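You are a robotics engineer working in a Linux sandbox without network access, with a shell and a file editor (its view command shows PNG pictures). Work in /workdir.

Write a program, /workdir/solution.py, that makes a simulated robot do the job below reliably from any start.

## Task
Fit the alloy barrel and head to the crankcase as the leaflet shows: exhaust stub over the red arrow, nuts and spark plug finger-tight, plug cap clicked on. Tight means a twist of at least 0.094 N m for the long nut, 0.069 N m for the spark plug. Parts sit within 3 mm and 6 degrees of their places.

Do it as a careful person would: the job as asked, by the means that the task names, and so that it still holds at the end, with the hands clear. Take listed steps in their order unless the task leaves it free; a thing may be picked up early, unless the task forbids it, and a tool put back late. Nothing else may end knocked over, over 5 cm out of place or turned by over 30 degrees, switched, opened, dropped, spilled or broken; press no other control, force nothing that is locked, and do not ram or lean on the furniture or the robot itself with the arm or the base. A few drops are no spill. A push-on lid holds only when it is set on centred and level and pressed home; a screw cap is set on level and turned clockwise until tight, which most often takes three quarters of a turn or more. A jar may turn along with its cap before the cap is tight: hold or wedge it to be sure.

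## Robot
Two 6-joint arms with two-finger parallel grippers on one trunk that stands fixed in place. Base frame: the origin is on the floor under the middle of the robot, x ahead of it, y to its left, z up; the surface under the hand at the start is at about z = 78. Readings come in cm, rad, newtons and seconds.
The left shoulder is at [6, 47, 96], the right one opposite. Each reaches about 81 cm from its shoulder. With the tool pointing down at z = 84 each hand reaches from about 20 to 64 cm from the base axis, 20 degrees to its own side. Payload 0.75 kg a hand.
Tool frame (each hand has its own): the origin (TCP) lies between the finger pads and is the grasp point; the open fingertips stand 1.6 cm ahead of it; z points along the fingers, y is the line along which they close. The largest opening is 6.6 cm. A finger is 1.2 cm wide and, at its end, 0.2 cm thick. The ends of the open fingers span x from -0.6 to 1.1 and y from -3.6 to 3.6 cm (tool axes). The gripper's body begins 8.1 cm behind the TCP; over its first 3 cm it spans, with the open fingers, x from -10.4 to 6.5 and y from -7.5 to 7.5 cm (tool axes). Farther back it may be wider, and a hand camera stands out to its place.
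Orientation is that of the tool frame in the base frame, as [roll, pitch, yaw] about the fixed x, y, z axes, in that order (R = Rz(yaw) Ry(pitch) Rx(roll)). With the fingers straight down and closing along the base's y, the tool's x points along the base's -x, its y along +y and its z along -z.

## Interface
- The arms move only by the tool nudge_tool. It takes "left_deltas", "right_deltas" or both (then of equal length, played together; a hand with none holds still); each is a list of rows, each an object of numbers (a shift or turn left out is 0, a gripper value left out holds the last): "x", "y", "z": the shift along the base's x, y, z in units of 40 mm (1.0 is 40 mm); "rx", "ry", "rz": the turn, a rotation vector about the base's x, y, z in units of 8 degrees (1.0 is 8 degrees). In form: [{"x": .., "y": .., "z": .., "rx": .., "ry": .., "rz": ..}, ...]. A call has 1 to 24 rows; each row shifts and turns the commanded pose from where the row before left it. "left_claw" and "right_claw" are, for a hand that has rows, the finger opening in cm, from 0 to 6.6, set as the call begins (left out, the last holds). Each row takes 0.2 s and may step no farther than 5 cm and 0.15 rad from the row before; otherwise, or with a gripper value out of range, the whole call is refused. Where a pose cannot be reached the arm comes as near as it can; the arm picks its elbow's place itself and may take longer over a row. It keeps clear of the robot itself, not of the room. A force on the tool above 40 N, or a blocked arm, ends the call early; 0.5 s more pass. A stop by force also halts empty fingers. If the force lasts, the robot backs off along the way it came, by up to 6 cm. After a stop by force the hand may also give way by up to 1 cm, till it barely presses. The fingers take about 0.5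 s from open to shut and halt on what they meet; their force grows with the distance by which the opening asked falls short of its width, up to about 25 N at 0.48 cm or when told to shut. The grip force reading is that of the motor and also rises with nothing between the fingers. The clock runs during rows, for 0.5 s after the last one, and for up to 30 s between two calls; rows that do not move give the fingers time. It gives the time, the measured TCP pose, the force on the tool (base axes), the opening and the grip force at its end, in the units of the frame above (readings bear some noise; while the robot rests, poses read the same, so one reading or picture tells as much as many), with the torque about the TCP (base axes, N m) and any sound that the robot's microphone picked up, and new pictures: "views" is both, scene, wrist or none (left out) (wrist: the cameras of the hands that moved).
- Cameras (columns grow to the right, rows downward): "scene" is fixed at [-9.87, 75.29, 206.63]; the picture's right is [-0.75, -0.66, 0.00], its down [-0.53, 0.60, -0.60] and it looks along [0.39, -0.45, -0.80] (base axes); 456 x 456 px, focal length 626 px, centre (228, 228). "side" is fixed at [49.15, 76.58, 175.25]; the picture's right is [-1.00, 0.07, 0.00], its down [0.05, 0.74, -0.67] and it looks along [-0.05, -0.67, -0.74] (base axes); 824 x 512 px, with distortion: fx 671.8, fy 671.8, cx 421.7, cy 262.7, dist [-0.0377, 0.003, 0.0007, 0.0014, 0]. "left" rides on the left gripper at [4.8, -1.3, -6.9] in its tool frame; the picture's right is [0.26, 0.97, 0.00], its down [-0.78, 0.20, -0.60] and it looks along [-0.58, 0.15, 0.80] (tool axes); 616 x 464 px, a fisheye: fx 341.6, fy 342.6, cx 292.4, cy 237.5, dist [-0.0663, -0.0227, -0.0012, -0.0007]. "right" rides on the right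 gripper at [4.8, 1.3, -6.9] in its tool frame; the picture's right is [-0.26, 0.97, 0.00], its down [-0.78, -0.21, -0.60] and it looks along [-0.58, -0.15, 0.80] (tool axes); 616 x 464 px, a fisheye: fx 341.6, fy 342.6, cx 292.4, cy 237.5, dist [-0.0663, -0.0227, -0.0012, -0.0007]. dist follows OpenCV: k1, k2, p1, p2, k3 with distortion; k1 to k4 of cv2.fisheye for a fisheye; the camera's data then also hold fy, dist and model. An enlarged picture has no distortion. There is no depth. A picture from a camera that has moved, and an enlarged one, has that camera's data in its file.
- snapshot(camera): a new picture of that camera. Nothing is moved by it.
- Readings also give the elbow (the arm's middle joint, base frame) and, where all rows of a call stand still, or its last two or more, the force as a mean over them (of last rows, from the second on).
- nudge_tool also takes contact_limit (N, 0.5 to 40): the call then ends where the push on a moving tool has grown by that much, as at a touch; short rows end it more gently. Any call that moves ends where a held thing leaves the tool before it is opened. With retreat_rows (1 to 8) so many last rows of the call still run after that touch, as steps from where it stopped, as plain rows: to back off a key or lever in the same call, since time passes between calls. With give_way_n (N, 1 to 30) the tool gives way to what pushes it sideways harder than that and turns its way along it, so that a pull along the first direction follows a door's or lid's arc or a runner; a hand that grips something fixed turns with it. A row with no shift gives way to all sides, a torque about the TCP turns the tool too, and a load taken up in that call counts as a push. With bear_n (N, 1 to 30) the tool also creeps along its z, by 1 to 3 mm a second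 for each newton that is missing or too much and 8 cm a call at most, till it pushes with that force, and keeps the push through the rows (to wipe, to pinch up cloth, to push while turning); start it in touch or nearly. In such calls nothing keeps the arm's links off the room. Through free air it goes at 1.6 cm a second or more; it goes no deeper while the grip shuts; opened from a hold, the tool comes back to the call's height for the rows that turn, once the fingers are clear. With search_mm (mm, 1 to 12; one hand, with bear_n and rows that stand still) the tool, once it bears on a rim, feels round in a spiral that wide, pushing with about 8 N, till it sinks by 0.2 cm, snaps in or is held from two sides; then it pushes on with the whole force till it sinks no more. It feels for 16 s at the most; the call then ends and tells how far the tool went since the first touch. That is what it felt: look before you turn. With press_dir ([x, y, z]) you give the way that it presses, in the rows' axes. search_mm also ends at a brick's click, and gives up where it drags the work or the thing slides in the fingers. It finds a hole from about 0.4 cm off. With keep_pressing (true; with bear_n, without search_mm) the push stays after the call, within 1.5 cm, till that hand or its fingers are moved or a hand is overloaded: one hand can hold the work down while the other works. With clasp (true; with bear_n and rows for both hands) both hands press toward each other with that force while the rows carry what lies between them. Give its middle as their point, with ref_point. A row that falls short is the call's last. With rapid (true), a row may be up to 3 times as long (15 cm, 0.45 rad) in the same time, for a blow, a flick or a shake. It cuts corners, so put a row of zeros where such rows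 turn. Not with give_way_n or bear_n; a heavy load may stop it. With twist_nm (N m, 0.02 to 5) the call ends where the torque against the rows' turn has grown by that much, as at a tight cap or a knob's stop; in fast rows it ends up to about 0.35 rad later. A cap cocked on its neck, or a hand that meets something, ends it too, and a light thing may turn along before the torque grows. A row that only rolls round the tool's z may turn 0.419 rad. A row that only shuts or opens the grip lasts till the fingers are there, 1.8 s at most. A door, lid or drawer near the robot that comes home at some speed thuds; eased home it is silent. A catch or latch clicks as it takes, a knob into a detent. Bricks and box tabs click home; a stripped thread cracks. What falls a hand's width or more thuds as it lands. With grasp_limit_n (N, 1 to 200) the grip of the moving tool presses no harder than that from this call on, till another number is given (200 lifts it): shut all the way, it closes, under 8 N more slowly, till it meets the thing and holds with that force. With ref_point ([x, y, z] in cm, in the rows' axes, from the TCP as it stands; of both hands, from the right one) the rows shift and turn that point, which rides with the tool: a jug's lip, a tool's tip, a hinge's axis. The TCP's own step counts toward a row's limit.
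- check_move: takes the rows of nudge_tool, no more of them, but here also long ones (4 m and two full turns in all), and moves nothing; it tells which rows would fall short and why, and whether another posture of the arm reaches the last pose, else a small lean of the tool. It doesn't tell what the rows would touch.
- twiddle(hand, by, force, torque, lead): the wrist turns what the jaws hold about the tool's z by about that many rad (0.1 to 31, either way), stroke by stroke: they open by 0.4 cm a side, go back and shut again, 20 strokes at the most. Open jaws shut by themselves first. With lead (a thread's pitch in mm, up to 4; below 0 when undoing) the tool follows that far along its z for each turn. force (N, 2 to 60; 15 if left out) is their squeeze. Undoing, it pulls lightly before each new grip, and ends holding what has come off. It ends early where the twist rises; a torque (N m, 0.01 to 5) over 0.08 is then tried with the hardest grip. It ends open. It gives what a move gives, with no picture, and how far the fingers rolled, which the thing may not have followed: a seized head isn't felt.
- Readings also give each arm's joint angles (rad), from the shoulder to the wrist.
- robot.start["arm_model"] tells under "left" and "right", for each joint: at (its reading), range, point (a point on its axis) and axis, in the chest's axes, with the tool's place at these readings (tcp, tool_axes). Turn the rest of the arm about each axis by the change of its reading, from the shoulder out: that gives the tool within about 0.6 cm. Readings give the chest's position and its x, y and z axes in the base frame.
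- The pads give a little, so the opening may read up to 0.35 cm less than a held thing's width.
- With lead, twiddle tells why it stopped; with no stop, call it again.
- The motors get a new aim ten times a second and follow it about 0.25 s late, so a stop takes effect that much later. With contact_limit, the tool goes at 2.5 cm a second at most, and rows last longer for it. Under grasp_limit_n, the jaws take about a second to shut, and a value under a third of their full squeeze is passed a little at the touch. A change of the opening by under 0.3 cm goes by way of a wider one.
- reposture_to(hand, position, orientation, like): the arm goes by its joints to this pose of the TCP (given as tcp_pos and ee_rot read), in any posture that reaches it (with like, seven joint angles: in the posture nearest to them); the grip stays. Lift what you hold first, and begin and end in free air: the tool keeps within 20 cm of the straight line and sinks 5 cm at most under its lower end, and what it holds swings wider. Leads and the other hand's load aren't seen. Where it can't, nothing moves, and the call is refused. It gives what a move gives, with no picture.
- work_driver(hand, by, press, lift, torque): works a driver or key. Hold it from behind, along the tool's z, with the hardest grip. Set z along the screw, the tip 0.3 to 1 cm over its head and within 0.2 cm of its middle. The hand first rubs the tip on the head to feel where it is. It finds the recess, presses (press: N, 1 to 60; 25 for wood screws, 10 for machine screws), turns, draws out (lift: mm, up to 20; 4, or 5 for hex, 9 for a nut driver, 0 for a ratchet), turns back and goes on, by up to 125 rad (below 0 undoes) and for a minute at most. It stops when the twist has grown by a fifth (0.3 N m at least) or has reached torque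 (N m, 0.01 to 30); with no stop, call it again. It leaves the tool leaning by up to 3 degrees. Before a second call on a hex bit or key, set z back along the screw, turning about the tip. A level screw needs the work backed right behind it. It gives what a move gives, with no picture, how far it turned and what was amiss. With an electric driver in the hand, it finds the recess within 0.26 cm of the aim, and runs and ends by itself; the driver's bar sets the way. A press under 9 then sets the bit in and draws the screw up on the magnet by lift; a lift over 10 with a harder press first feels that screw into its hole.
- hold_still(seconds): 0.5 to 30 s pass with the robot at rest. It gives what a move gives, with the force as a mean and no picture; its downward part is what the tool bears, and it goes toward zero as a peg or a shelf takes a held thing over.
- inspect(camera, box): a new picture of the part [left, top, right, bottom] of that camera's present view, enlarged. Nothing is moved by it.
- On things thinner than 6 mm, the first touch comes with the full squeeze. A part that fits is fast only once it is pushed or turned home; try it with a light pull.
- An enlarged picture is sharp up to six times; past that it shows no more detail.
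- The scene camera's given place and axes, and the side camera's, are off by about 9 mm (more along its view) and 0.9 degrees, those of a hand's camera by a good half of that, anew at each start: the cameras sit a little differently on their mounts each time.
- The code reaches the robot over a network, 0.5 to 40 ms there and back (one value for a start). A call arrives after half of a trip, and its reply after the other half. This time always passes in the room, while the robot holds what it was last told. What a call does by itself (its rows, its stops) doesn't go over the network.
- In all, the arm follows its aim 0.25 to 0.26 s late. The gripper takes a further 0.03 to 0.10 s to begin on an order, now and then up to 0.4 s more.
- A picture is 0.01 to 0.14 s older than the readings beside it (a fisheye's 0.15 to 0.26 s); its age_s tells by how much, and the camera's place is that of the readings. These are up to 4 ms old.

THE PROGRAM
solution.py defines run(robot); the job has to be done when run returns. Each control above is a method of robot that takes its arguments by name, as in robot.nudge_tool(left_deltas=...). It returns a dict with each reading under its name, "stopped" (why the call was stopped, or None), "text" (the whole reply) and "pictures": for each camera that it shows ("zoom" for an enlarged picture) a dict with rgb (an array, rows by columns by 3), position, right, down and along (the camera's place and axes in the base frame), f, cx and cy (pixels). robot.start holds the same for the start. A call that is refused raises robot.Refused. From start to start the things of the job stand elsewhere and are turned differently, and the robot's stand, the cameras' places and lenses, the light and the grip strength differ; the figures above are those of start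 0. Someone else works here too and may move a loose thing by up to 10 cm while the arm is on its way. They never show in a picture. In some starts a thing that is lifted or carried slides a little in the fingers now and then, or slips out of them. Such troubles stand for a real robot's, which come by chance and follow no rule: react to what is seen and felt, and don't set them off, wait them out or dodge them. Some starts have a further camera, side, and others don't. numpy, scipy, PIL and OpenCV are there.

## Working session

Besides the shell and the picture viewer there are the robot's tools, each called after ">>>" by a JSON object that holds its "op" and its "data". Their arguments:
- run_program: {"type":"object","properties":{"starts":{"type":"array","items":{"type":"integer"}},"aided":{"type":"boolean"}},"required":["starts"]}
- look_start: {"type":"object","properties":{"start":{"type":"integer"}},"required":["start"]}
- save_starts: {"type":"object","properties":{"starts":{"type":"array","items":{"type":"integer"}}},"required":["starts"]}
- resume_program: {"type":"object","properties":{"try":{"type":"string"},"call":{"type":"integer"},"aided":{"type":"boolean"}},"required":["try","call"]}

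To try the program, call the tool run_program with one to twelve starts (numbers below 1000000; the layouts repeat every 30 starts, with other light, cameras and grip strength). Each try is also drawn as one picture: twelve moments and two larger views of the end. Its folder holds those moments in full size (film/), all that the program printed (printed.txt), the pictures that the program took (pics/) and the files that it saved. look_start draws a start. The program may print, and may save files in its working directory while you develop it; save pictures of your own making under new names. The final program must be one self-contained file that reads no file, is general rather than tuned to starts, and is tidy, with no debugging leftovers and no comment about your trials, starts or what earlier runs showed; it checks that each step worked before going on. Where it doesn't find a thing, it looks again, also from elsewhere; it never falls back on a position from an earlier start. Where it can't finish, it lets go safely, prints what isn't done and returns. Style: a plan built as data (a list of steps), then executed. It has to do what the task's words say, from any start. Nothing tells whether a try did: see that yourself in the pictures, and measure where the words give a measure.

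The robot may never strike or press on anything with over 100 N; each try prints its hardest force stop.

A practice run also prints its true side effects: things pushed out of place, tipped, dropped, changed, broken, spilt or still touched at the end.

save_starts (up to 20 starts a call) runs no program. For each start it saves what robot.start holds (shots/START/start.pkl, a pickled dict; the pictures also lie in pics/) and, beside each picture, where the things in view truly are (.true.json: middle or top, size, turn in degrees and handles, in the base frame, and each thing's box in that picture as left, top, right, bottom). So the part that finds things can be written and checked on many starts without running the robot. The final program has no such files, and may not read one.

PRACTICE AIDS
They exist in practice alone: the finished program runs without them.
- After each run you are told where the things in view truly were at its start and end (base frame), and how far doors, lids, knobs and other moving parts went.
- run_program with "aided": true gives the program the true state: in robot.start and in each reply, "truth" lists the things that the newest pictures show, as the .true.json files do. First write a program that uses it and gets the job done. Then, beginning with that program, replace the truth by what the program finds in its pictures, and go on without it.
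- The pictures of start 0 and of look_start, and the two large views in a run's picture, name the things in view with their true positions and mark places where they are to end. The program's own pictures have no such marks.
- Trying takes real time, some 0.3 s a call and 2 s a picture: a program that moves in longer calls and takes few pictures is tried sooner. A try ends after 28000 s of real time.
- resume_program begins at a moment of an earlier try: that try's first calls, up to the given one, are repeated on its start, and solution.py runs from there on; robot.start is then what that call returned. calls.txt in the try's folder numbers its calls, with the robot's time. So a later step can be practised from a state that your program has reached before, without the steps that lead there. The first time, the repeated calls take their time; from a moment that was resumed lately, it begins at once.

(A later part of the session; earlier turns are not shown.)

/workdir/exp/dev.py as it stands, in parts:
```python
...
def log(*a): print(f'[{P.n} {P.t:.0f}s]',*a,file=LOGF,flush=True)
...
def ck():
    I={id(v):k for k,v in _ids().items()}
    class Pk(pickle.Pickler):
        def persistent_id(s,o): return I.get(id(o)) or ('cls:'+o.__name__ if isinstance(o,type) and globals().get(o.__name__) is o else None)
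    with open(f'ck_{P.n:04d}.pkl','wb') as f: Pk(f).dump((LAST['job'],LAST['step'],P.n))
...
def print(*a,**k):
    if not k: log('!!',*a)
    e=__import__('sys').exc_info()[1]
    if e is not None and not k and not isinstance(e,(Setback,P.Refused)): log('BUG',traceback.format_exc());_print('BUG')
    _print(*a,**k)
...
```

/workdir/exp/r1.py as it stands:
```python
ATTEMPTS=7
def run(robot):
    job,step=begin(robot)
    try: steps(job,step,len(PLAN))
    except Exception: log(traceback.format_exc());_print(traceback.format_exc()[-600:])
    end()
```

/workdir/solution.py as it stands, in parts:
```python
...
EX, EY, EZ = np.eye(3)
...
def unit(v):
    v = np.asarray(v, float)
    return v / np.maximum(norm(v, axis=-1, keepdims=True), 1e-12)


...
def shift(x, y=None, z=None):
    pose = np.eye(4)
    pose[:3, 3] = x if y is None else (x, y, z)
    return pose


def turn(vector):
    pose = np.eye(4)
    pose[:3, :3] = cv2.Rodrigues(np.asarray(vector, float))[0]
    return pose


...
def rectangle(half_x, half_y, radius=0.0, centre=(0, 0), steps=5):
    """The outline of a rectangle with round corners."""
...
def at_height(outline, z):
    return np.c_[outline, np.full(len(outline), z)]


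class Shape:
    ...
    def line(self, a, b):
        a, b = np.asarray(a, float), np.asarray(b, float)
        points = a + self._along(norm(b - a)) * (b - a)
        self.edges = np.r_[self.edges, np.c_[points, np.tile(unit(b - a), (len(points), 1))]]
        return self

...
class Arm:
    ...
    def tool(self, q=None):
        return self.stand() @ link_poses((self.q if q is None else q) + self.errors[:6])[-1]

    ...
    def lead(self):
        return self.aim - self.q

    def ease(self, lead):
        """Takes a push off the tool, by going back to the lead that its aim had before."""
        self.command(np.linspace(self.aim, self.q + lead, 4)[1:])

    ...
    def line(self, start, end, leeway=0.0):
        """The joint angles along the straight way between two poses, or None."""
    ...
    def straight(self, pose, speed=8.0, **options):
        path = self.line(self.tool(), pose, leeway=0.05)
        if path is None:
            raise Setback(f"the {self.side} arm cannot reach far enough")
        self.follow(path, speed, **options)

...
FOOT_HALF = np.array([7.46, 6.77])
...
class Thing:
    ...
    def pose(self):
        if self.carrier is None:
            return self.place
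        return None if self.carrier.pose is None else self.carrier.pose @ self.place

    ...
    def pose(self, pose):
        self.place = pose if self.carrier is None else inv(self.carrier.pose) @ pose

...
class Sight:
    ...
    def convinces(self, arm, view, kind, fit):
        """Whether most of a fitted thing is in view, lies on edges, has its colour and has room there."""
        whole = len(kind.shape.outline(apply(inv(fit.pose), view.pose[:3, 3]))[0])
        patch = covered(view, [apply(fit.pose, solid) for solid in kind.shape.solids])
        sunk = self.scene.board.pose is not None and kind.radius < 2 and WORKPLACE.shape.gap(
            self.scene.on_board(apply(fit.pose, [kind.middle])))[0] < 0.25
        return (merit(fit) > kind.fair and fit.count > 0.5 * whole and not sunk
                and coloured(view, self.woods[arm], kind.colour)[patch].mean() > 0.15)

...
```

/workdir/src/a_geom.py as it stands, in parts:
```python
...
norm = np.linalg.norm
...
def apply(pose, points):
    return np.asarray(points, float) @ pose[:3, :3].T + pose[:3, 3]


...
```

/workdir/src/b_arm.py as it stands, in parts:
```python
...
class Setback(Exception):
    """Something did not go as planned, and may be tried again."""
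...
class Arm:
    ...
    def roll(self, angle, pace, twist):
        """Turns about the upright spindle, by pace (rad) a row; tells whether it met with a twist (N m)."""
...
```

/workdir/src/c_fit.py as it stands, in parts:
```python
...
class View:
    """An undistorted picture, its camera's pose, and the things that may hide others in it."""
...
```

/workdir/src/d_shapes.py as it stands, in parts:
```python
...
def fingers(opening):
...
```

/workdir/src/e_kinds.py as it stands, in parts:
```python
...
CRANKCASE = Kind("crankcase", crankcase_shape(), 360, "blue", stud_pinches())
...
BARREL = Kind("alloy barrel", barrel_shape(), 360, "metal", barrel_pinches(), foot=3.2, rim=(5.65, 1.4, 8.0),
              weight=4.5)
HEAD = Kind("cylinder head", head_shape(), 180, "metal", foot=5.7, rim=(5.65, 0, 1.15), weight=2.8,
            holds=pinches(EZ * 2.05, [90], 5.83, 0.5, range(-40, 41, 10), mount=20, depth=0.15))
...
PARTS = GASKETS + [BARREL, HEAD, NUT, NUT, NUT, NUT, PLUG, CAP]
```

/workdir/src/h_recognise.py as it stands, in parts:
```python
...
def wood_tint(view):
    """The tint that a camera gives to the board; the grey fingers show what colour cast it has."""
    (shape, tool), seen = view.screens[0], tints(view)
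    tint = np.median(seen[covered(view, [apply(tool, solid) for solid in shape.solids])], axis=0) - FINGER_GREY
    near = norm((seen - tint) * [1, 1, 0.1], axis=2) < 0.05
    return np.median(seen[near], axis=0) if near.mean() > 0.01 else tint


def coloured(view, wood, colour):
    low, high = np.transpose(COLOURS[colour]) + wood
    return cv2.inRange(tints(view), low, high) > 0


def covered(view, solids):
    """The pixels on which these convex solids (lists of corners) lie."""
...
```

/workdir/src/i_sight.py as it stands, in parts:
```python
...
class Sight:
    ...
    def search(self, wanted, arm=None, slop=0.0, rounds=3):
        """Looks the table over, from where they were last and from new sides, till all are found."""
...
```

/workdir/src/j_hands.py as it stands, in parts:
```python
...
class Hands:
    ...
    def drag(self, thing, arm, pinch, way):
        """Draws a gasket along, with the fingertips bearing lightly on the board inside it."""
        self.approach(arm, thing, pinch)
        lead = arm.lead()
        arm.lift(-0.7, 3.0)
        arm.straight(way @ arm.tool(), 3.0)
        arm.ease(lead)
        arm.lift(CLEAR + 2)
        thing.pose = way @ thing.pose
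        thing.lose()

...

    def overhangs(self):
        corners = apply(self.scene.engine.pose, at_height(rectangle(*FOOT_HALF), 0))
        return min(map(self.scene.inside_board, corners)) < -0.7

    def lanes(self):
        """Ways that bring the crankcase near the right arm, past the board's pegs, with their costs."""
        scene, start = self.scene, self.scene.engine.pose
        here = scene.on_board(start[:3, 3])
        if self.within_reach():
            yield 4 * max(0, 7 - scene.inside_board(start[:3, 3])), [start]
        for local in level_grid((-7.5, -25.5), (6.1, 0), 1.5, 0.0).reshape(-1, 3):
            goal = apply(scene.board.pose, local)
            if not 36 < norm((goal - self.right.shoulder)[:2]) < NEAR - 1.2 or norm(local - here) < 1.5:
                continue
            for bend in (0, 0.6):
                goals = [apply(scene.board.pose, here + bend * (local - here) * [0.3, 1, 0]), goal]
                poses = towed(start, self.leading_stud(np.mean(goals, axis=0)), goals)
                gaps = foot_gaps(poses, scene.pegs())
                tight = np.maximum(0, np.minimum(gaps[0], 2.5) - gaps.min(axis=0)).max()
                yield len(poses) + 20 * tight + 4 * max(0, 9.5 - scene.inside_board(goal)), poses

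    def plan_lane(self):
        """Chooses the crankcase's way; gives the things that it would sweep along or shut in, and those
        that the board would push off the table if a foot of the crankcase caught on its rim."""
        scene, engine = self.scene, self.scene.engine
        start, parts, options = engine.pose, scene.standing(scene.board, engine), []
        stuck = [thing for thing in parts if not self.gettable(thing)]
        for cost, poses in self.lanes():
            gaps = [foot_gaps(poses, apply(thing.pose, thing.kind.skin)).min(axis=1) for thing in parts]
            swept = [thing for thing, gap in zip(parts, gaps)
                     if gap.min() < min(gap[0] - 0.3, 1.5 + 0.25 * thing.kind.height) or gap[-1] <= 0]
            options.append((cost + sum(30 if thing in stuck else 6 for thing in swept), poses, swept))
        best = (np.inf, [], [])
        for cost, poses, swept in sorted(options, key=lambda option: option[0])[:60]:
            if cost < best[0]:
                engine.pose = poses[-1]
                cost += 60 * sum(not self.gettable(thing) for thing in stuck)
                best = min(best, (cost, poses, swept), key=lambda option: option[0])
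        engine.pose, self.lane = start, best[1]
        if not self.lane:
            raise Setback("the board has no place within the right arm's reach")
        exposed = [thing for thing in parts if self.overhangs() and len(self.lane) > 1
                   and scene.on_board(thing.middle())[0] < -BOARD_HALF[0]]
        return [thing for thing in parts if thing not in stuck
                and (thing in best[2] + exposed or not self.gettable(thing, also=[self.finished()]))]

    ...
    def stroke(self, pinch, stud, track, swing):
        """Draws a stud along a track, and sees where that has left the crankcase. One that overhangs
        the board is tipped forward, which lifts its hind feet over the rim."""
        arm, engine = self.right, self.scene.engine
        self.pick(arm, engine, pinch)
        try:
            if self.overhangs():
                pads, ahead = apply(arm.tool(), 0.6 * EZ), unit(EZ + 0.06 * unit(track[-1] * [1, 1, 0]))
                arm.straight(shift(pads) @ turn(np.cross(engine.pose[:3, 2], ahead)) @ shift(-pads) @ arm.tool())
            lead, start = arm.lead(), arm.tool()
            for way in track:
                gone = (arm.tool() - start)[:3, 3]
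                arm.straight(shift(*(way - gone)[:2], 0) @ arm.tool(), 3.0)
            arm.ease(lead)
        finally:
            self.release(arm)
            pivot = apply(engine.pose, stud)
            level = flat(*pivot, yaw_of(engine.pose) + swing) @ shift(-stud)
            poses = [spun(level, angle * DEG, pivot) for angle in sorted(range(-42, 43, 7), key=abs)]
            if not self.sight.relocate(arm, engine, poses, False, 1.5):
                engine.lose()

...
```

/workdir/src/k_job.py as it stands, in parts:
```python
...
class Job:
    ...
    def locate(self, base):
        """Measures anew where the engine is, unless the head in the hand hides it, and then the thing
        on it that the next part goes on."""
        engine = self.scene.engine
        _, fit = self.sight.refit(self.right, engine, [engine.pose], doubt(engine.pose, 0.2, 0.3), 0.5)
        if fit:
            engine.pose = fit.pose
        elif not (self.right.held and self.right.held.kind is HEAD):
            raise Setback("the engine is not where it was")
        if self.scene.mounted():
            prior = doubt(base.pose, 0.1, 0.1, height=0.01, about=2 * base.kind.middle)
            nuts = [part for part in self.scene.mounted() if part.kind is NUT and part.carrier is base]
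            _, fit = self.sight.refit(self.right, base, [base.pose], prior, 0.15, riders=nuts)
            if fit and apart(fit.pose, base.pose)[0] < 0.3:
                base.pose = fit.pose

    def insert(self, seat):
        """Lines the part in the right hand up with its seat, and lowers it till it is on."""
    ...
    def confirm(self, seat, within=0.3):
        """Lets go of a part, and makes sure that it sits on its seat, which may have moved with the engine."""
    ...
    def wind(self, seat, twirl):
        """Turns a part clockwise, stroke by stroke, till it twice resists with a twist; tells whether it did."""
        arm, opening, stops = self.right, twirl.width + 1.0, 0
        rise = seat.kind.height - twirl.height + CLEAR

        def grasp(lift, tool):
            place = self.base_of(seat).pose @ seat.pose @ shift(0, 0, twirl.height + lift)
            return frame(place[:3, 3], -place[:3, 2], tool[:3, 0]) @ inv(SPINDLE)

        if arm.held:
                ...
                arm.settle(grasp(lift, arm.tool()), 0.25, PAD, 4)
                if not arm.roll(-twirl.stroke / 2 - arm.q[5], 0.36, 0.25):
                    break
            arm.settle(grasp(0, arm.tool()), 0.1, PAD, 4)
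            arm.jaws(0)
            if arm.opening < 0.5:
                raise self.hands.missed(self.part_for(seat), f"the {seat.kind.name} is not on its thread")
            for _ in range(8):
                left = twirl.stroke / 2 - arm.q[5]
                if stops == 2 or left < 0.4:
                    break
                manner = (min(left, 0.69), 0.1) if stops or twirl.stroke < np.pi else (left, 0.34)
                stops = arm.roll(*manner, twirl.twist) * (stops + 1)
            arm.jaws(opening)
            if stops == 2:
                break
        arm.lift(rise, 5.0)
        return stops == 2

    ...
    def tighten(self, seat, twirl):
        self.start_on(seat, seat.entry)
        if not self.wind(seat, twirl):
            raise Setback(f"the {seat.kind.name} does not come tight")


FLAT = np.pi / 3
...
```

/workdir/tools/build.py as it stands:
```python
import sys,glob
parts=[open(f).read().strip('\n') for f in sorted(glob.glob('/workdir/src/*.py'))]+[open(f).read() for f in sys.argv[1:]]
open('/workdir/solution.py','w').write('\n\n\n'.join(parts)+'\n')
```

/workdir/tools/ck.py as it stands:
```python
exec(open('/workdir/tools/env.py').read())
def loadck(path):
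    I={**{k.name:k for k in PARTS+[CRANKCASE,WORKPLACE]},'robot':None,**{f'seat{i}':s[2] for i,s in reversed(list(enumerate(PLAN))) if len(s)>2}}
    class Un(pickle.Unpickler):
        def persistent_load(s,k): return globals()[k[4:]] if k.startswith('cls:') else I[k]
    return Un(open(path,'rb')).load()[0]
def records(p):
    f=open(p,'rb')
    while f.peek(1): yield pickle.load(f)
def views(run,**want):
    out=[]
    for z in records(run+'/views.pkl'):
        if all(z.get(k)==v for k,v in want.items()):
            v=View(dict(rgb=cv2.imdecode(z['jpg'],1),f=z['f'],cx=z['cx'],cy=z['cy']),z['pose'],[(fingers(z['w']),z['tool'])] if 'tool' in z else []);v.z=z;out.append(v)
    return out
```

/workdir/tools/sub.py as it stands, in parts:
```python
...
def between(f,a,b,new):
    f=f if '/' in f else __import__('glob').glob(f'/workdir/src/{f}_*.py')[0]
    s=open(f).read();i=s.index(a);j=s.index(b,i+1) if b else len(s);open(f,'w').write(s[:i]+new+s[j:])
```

View /tmp/a.png

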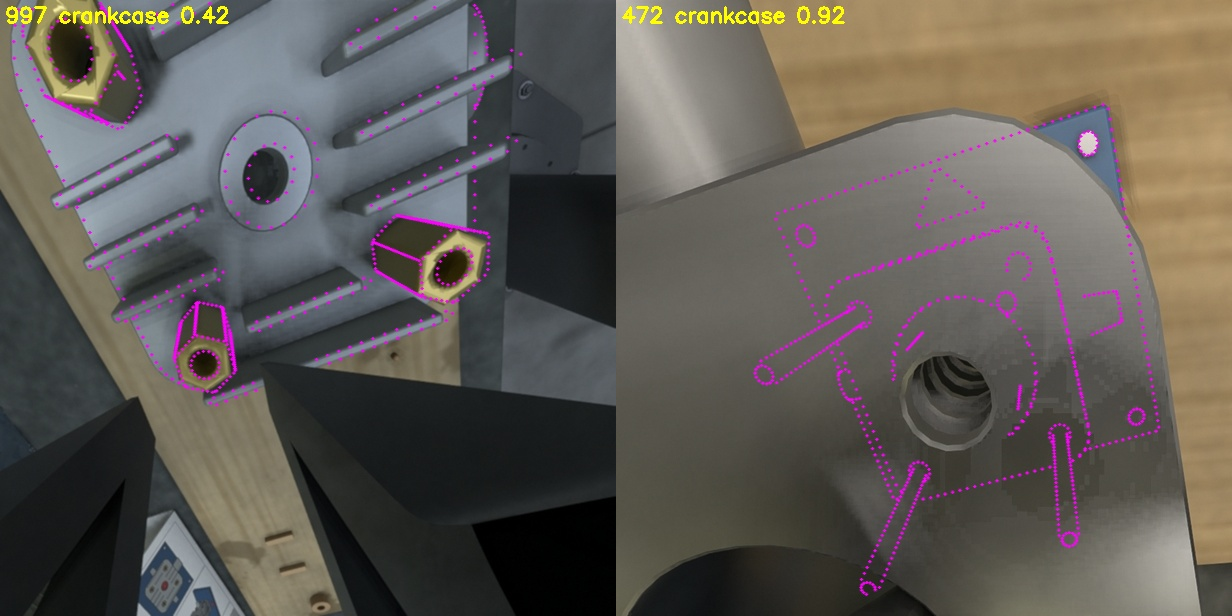

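```bash
cd /workdir && python3 - <<'E'
import sys
sys.path.insert(0,'tools'); from sub import *
sub('k','''unless the head in the hand hides it, and then the thing
        on it that the next part goes on."""''','''unless a large part in the hand hides it, and then the
        thing on it that the next part goes on."""''')
sub('k','self.right.held and self.right.held.kind is HEAD','self.right.held and self.right.held.kind in (BARREL, HEAD)')
sub('k','''        """Turns a part clockwise, stroke by stroke, till it twice resists with a twist; tells whether it did."""''',
'''        """Turns a part clockwise, stroke by stroke, till it twice resists with a twist, or so hard that
        its corners prise the fingers apart; tells whether it did."""''')
sub('k','''                left = twirl.stroke / 2 - arm.q[5]
''','''                left, width = twirl.stroke / 2 - arm.q[5], arm.opening
''')
sub('k','''stops = arm.roll(*manner, twirl.twist) * (stops + 1)''','''stops = (arm.roll(*manner, twirl.twist) or arm.opening > width + 0.12) * (stops + 1)''')
sub('k','''            raise Setback(f"the {seat.kind.name} does not come tight")
''','''            raise Setback(f"the {seat.kind.name} does not come tight")
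        self.confirm(seat)
''')
E
python3 - <<'E'
import re,glob,collections
C=collections.Counter();N=collections.Counter()
for f in sorted(glob.glob('/workdir/runs/04[57]_*/log.txt')):
    step=0;last=None
    for l in open(f):
        if ' STEP ' in l: step=int(l.split('STEP ')[1].split()[0]);last=None
        m=re.search(r'roll (\S+)>(\S+) (STOP)?.* w (\S+) tip',l)
        if m:
            w=float(m[4])
            if last and abs(float(m[1])-last[0])<.03 and last[1]<2 and w<2:
                g='run' if step<11 else 'r1' if step<15 else 'r2' if step<19 else step
                N[g]+=1;C[g,bool(m[3])]+=w>last[1]+.12
            last=(float(m[2]),w)
print(N,C)
E
grep "examine.*True\|PICK" runs/047_start476/log.txt | tail -12 | cut -c1-120
```

```text
Counter({'r1': 284, 'r2': 202, 19: 46, 20: 35, 'run': 2}) Counter({('r2', False): 26, ('r1', False): 0, ('r1', True): 0, ('r2', True): 0, (20, False): 0, (20, True): 0, (19, False): 0, (19, True): 0, ('run', True): 0})
[593 772s]  PICK right cylinder head [ 40.45 -33.05  80.95] y164.8 t17.8 lean 28 use 2 cost 0.1
[641 829s]  PICK right long nut [ 31.46 -12.04  80.71] y55.0 t0.0 lean 0 use 2 cost 0.0
[711 941s]  PICK right long nut [ 50.67 -35.97  79.5 ] y14.9 t0.0 lean 0 use 2 cost 0.0
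[772 1045s]  PICK right long nut [29.93 -5.73 80.71] y18.2 t0.0 lean 0 use 2 cost 0.0
[847 1163s]  PICK right long nut [32.71  5.79 79.5 ] y29.1 t0.0 lean 0 use 2 cost 0.0
[1628 2036s]    examine l long nut m0.67 n105 True [38.61 21.5  80.83] y-103.8 t82.5 | true [42.7, -18.1, 99.7] y157.0 t
[1628 2036s]  PICK left long nut [38.61 21.5  80.65] y-101.7 t90.0 lean 45 use 1 cost 1.0
[1679 2102s]    examine l long nut m0.70 n118 True [37.6  14.47 80.58] y-93.9 t94.8 | true [42.7, -18.1, 99.7] y157.0 t0
[1679 2102s]  PICK left long nut [37.6  14.47 80.65] y-93.6 t90.0 lean 45 use 1 cost 0.7
[1828 2276s]    examine r long nut m0.59 n94 True [37.39 13.48 80.62] y-93.1 t87.7 | true [42.7, -18.1, 99.7] y157.0 t0 
[1966 2435s]    examine l long nut m0.65 n102 True [50.64 13.76 81.17] y105.9 t70.3 | true [42.7, -18.1, 99.7] y157.0 t0
[1966 2435s]  PICK left long nut [50.64 13.76 81.17] y105.9 t70.3 lean 28 use 1 cost 2.2
```

```bash
cd /workdir && export OMP_NUM_THREADS=1 OPENBLAS_NUM_THREADS=1 && cat > /tmp/a.py <<'E'
exec(open('/workdir/tools/ck.py').read())
R=collections.defaultdict(list)
KK={k.name:k for k in PARTS+[CRANKCASE]}
for run in sorted(glob.glob('/workdir/runs/04[567]_*')):
    woods={}
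    for z in records(run+'/views.pkl'):
        if z['tag']=='sweep' and tuple(z['wood']) not in woods or z['tag'].startswith('? '):
            v=View(dict(rgb=cv2.imdecode(z['jpg'],1),f=z['f'],cx=z['cx'],cy=z['cy']),z['pose'],[(fingers(z['w']),z['tool'])])
            if z['tag']=='sweep': woods[tuple(z['wood'])]=wood_tint(v);continue
            m=float(z['tag'].split()[-2]);K=KK[z['kind']]
            if m<K.fair: continue
            w=z['wood'] if '047' in run else woods.get(tuple(z['wood']),z['wood']);po=z['fit'][0]
            d=min([norm(apply(po,K.middle)-t['centre']) for t in z['truth'] if t['name']==K.name]+[99])
            patch=covered(v,[apply(po,s) for s in K.shape.solids]);c=coloured(v,w,K.colour)
            R[K.name,d<(3 if K.radius<2 else 9)].append((round(c[patch].mean(),2),m))
for k in sorted(R): a=np.array(R[k]);print(k,len(a),np.percentile(a[:,0],[0,3,10,50,90,100]),'merit',np.percentile(a[:,1],[0,3,10,50,100]))
print(np.array(sorted(R['long nut',False])).T)
E
python3 /tmp/a.py
```

```text
('alloy barrel', np.True_) 62 [0.51 0.69 0.83 0.94 0.97 1.  ] merit [0.74 0.74 0.76 0.85 0.93]
('base gasket', np.True_) 39 [0.86 0.9  0.91 0.92 0.93 0.93] merit [0.98 0.98 0.98 0.99 0.99]
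('copper head gasket', np.True_) 39 [0.46 0.64 0.91 0.95 0.96 0.96] merit [0.74 0.75 0.82 0.93 0.99]
('crankcase', np.True_) 39 [0.31 0.34 0.35 0.38 0.41 0.43] merit [0.75 0.87 0.88 0.93 0.96]
('cylinder head', np.True_) 41 [0.58 0.91 0.94 0.98 0.99 1.  ] merit [0.86 0.87 0.91 0.94 0.99]
('long nut', np.False_) 21 [0.   0.   0.   0.07 0.25 0.29] merit [0.58 0.58 0.58 0.64 0.88]
('long nut', np.True_) 167 [0.6  0.64 0.75 0.9  0.95 0.97] merit [0.6  0.62 0.66 0.76 0.95]
('plug cap', np.False_) 5 [0.16 0.16 0.16 0.18 0.2  0.21] merit [0.7  0.71 0.75 0.83 0.91]
('plug cap', np.True_) 37 [0.26 0.9  0.91 0.95 0.96 0.99] merit [0.71 0.73 0.82 0.89 0.95]
('spark plug', np.False_) 7 [0.78 0.81 0.86 1.   1.   1.  ] merit [0.59 0.59 0.6  0.63 0.7 ]
('spark plug', np.True_) 44 [0.56 0.65 0.71 0.91 1.   1.  ] merit [0.59 0.62 0.66 0.76 0.89]
[[0.   0.   0.   0.   0.   0.01 0.01 0.02 0.03 0.03 0.07 0.07 0.08 0.08 0.12 0.18 0.19 0.23 0.25 0.27 0.29]
 [0.58 0.61 0.64 0.68 0.83 0.62 0.78 0.58 0.63 0.69 0.64 0.69 0.58 0.88 0.63 0.65 0.7  0.67 0.64 0.59 0.58]]
```

```bash
cd /workdir && python3 - <<'E'
import sys
sys.path.insert(0,'tools'); from sub import *
sub('i','kind.colour)[patch].mean() > 0.15)','kind.colour)[patch].mean() > (0.4 if kind.radius < 2 else 0.15))')
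E
export OMP_NUM_THREADS=1 OPENBLAS_NUM_THREADS=1; python3 tools/build.py && python3 tools/lint.py && (python3 tools/fake.py 1 2 4 6 | cut -c1-200 & python3 tools/fake.py 14 24 26 3 | cut -c1-200; wait) && rm -rf keep/src_050 && cp -r src keep/src_050 && cp solution.py keep/solution_050.py && python3 tools/build.py exp/dev.py exp/r1.py
```

```text
unknown attrs ['Refused', 'equations', 'inspect', 'nudge_tool', 'reduceat', 'reposture_to', 'setter', 'start', 'suppress']
long lines []
14 ok cpu 21 calls 566 t 822 (22, ['L:gasket(41,16)L0>(48,-0)FLAT', 'L:gasket(55,16)L10>(47,-3)FLAT'])
24 ok cpu 18 calls 497 t 698 (18, [])
26 FAIL draw the crankcase within reach: the right arm cannot reach far enough cpu 5 calls 85 t 126 R:barrel(56,-26)L10>(43,-46) R:head(38,-26)L0>(54,-60) R:nut(32,6)L8>(49,-35) R:nut(43,-14)L0>(56,-3
3 ok cpu 19 calls 590 t 858 (23, ['L:gasket(41,22)L0>(42,4)^', 'L:gasket(55,21)L0>(42,4)^'])
1 ok cpu 22 calls 586 t 871 (23, ['L:gasket(41,16)L10>(49,-1)FLAT', 'L:gasket(55,16)L20>(50,-3)FLAT'])
2 ok cpu 20 calls 549 t 788 (21, ['L:gasket(50,11)L0>(37,-6)^'])
4 ok cpu 20 calls 591 t 873 (23, ['L:gasket(41,22)L10>(48,-0)FLAT', 'L:gasket(55,21)L0>(42,4)^'])
6 ok cpu 52 calls 563 t 811 (22, ['L:gasket(40,20)L0>(41,3)^', 'L:gasket(54,20)L0>(41,3)^'])
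```

```bash
cd /workdir && python3 - <<'E'
import sys
sys.path.insert(0,'tools'); from sub import *
between('j','    def overhangs(','    def lanes(','''    def overhang(self):
        """How far the crankcase's foot stands out over the board's rim."""
        corners = apply(self.scene.engine.pose, at_height(rectangle(*FOOT_HALF), 0))
        return -min(map(self.scene.inside_board, corners))

''')
sub('j','if self.overhangs() and len(self.lane) > 1','if self.overhang() > 4 and len(self.lane) > 1')
between('j','''        try:
            if self.overhangs():''','            arm.ease(lead)\n        finally','''        lead, start, to_tip = arm.lead(), arm.tool(), self.overhang() > 0.7
        tip = turn(np.cross(engine.pose[:3, 2], EZ + 0.06 * unit(track[-1])) @ start[:3, :3])
        try:
            for way in track:
                goal = shift(*(way - (arm.tool() - start)[:3, 3])[:2], 0) @ arm.tool()
                if to_tip and arm.line(arm.tool() @ tip, shift(track[-1]) @ start @ tip):
                    goal, to_tip = goal @ tip, False
                arm.straight(goal, 3.0)
''')
E
grep -n "def stroke" -A26 src/j_hands.py
export OMP_NUM_THREADS=1 OPENBLAS_NUM_THREADS=1; python3 tools/build.py && python3 tools/lint.py && (python3 tools/fake.py 1 2 4 6 | cut -c1-200 & python3 tools/fake.py 14 24 26 3 | cut -c1-200; wait) && rm -rf keep/src_050 && cp -r src keep/src_050 && cp solution.py keep/solution_050.py && python3 tools/build.py exp/dev.py exp/r1.py
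```

```text
392:    def stroke(self, pinch, stud, track, swing):
393-        """Draws a stud along a track, and sees where that has left the crankcase. One that overhangs
394-        the board is tipped forward, which lifts its hind feet over the rim."""
395-        arm, engine = self.right, self.scene.engine
396-        self.pick(arm, engine, pinch)
397-        lead, start, to_tip = arm.lead(), arm.tool(), self.overhang() > 0.7
398-        tip = turn(np.cross(engine.pose[:3, 2], EZ + 0.06 * unit(track[-1])) @ start[:3, :3])
399-        try:
400-            for way in track:
401-                goal = shift(*(way - (arm.tool() - start)[:3, 3])[:2], 0) @ arm.tool()
402-                if to_tip and arm.line(arm.tool() @ tip, shift(track[-1]) @ start @ tip):
403-                    goal, to_tip = goal @ tip, False
404-                arm.straight(goal, 3.0)
405-            arm.ease(lead)
406-        finally:
407-            self.release(arm)
408-            pivot = apply(engine.pose, stud)
409-            level = flat(*pivot, yaw_of(engine.pose) + swing) @ shift(-stud)
410-            poses = [spun(level, angle * DEG, pivot) for angle in sorted(range(-42, 43, 7), key=abs)]
411-            if not self.sight.relocate(arm, engine, poses, False, 1.5):
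412-                engine.lose()
413-
414-    def draw_near(self):
415-        """Brings the crankcase to where the right hand can work on it from straight above."""
416-        self.free_hands()
417-        for _ in range(24):
418-            self.sight.find([self.scene.engine] + [part for part in self.scene.parts if part.last is not None])
unknown attrs ['Refused', 'equations', 'inspect', 'nudge_tool', 'reduceat', 'reposture_to', 'setter', 'start', 'suppress']
long lines []
14 ok cpu 21 calls 569 t 833 (22, ['L:gasket(41,16)L0>(48,-0)FLAT', 'L:gasket(55,16)L10>(47,-3)FLAT'])
24 ok cpu 18 calls 495 t 695 (18, [])
26 ok cpu 18 calls 567 t 801 (22, ['L:gasket(41,20)L0>(42,3)^', 'L:gasket(54,20)L0>(42,3)^'])
3 ok cpu 20 calls 590 t 858 (23, ['L:gasket(41,22)L0>(42,4)^', 'L:gasket(55,21)L0>(42,4)^'])
1 ok cpu 20 calls 580 t 851 (23, ['L:gasket(41,16)L0>(42,-1)^', 'L:gasket(55,16)L0>(42,-1)^'])
2 ok cpu 20 calls 546 t 785 (21, ['L:gasket(50,11)L0>(37,-6)^'])
4 ok cpu 20 calls 590 t 872 (23, ['L:gasket(41,22)L0>(42,-1)^', 'L:gasket(55,21)L0>(42,-1)^'])
6 ok cpu 55 calls 561 t 812 (22, ['L:gasket(40,20)L0>(41,3)^', 'L:gasket(54,20)L0>(41,3)^'])
```

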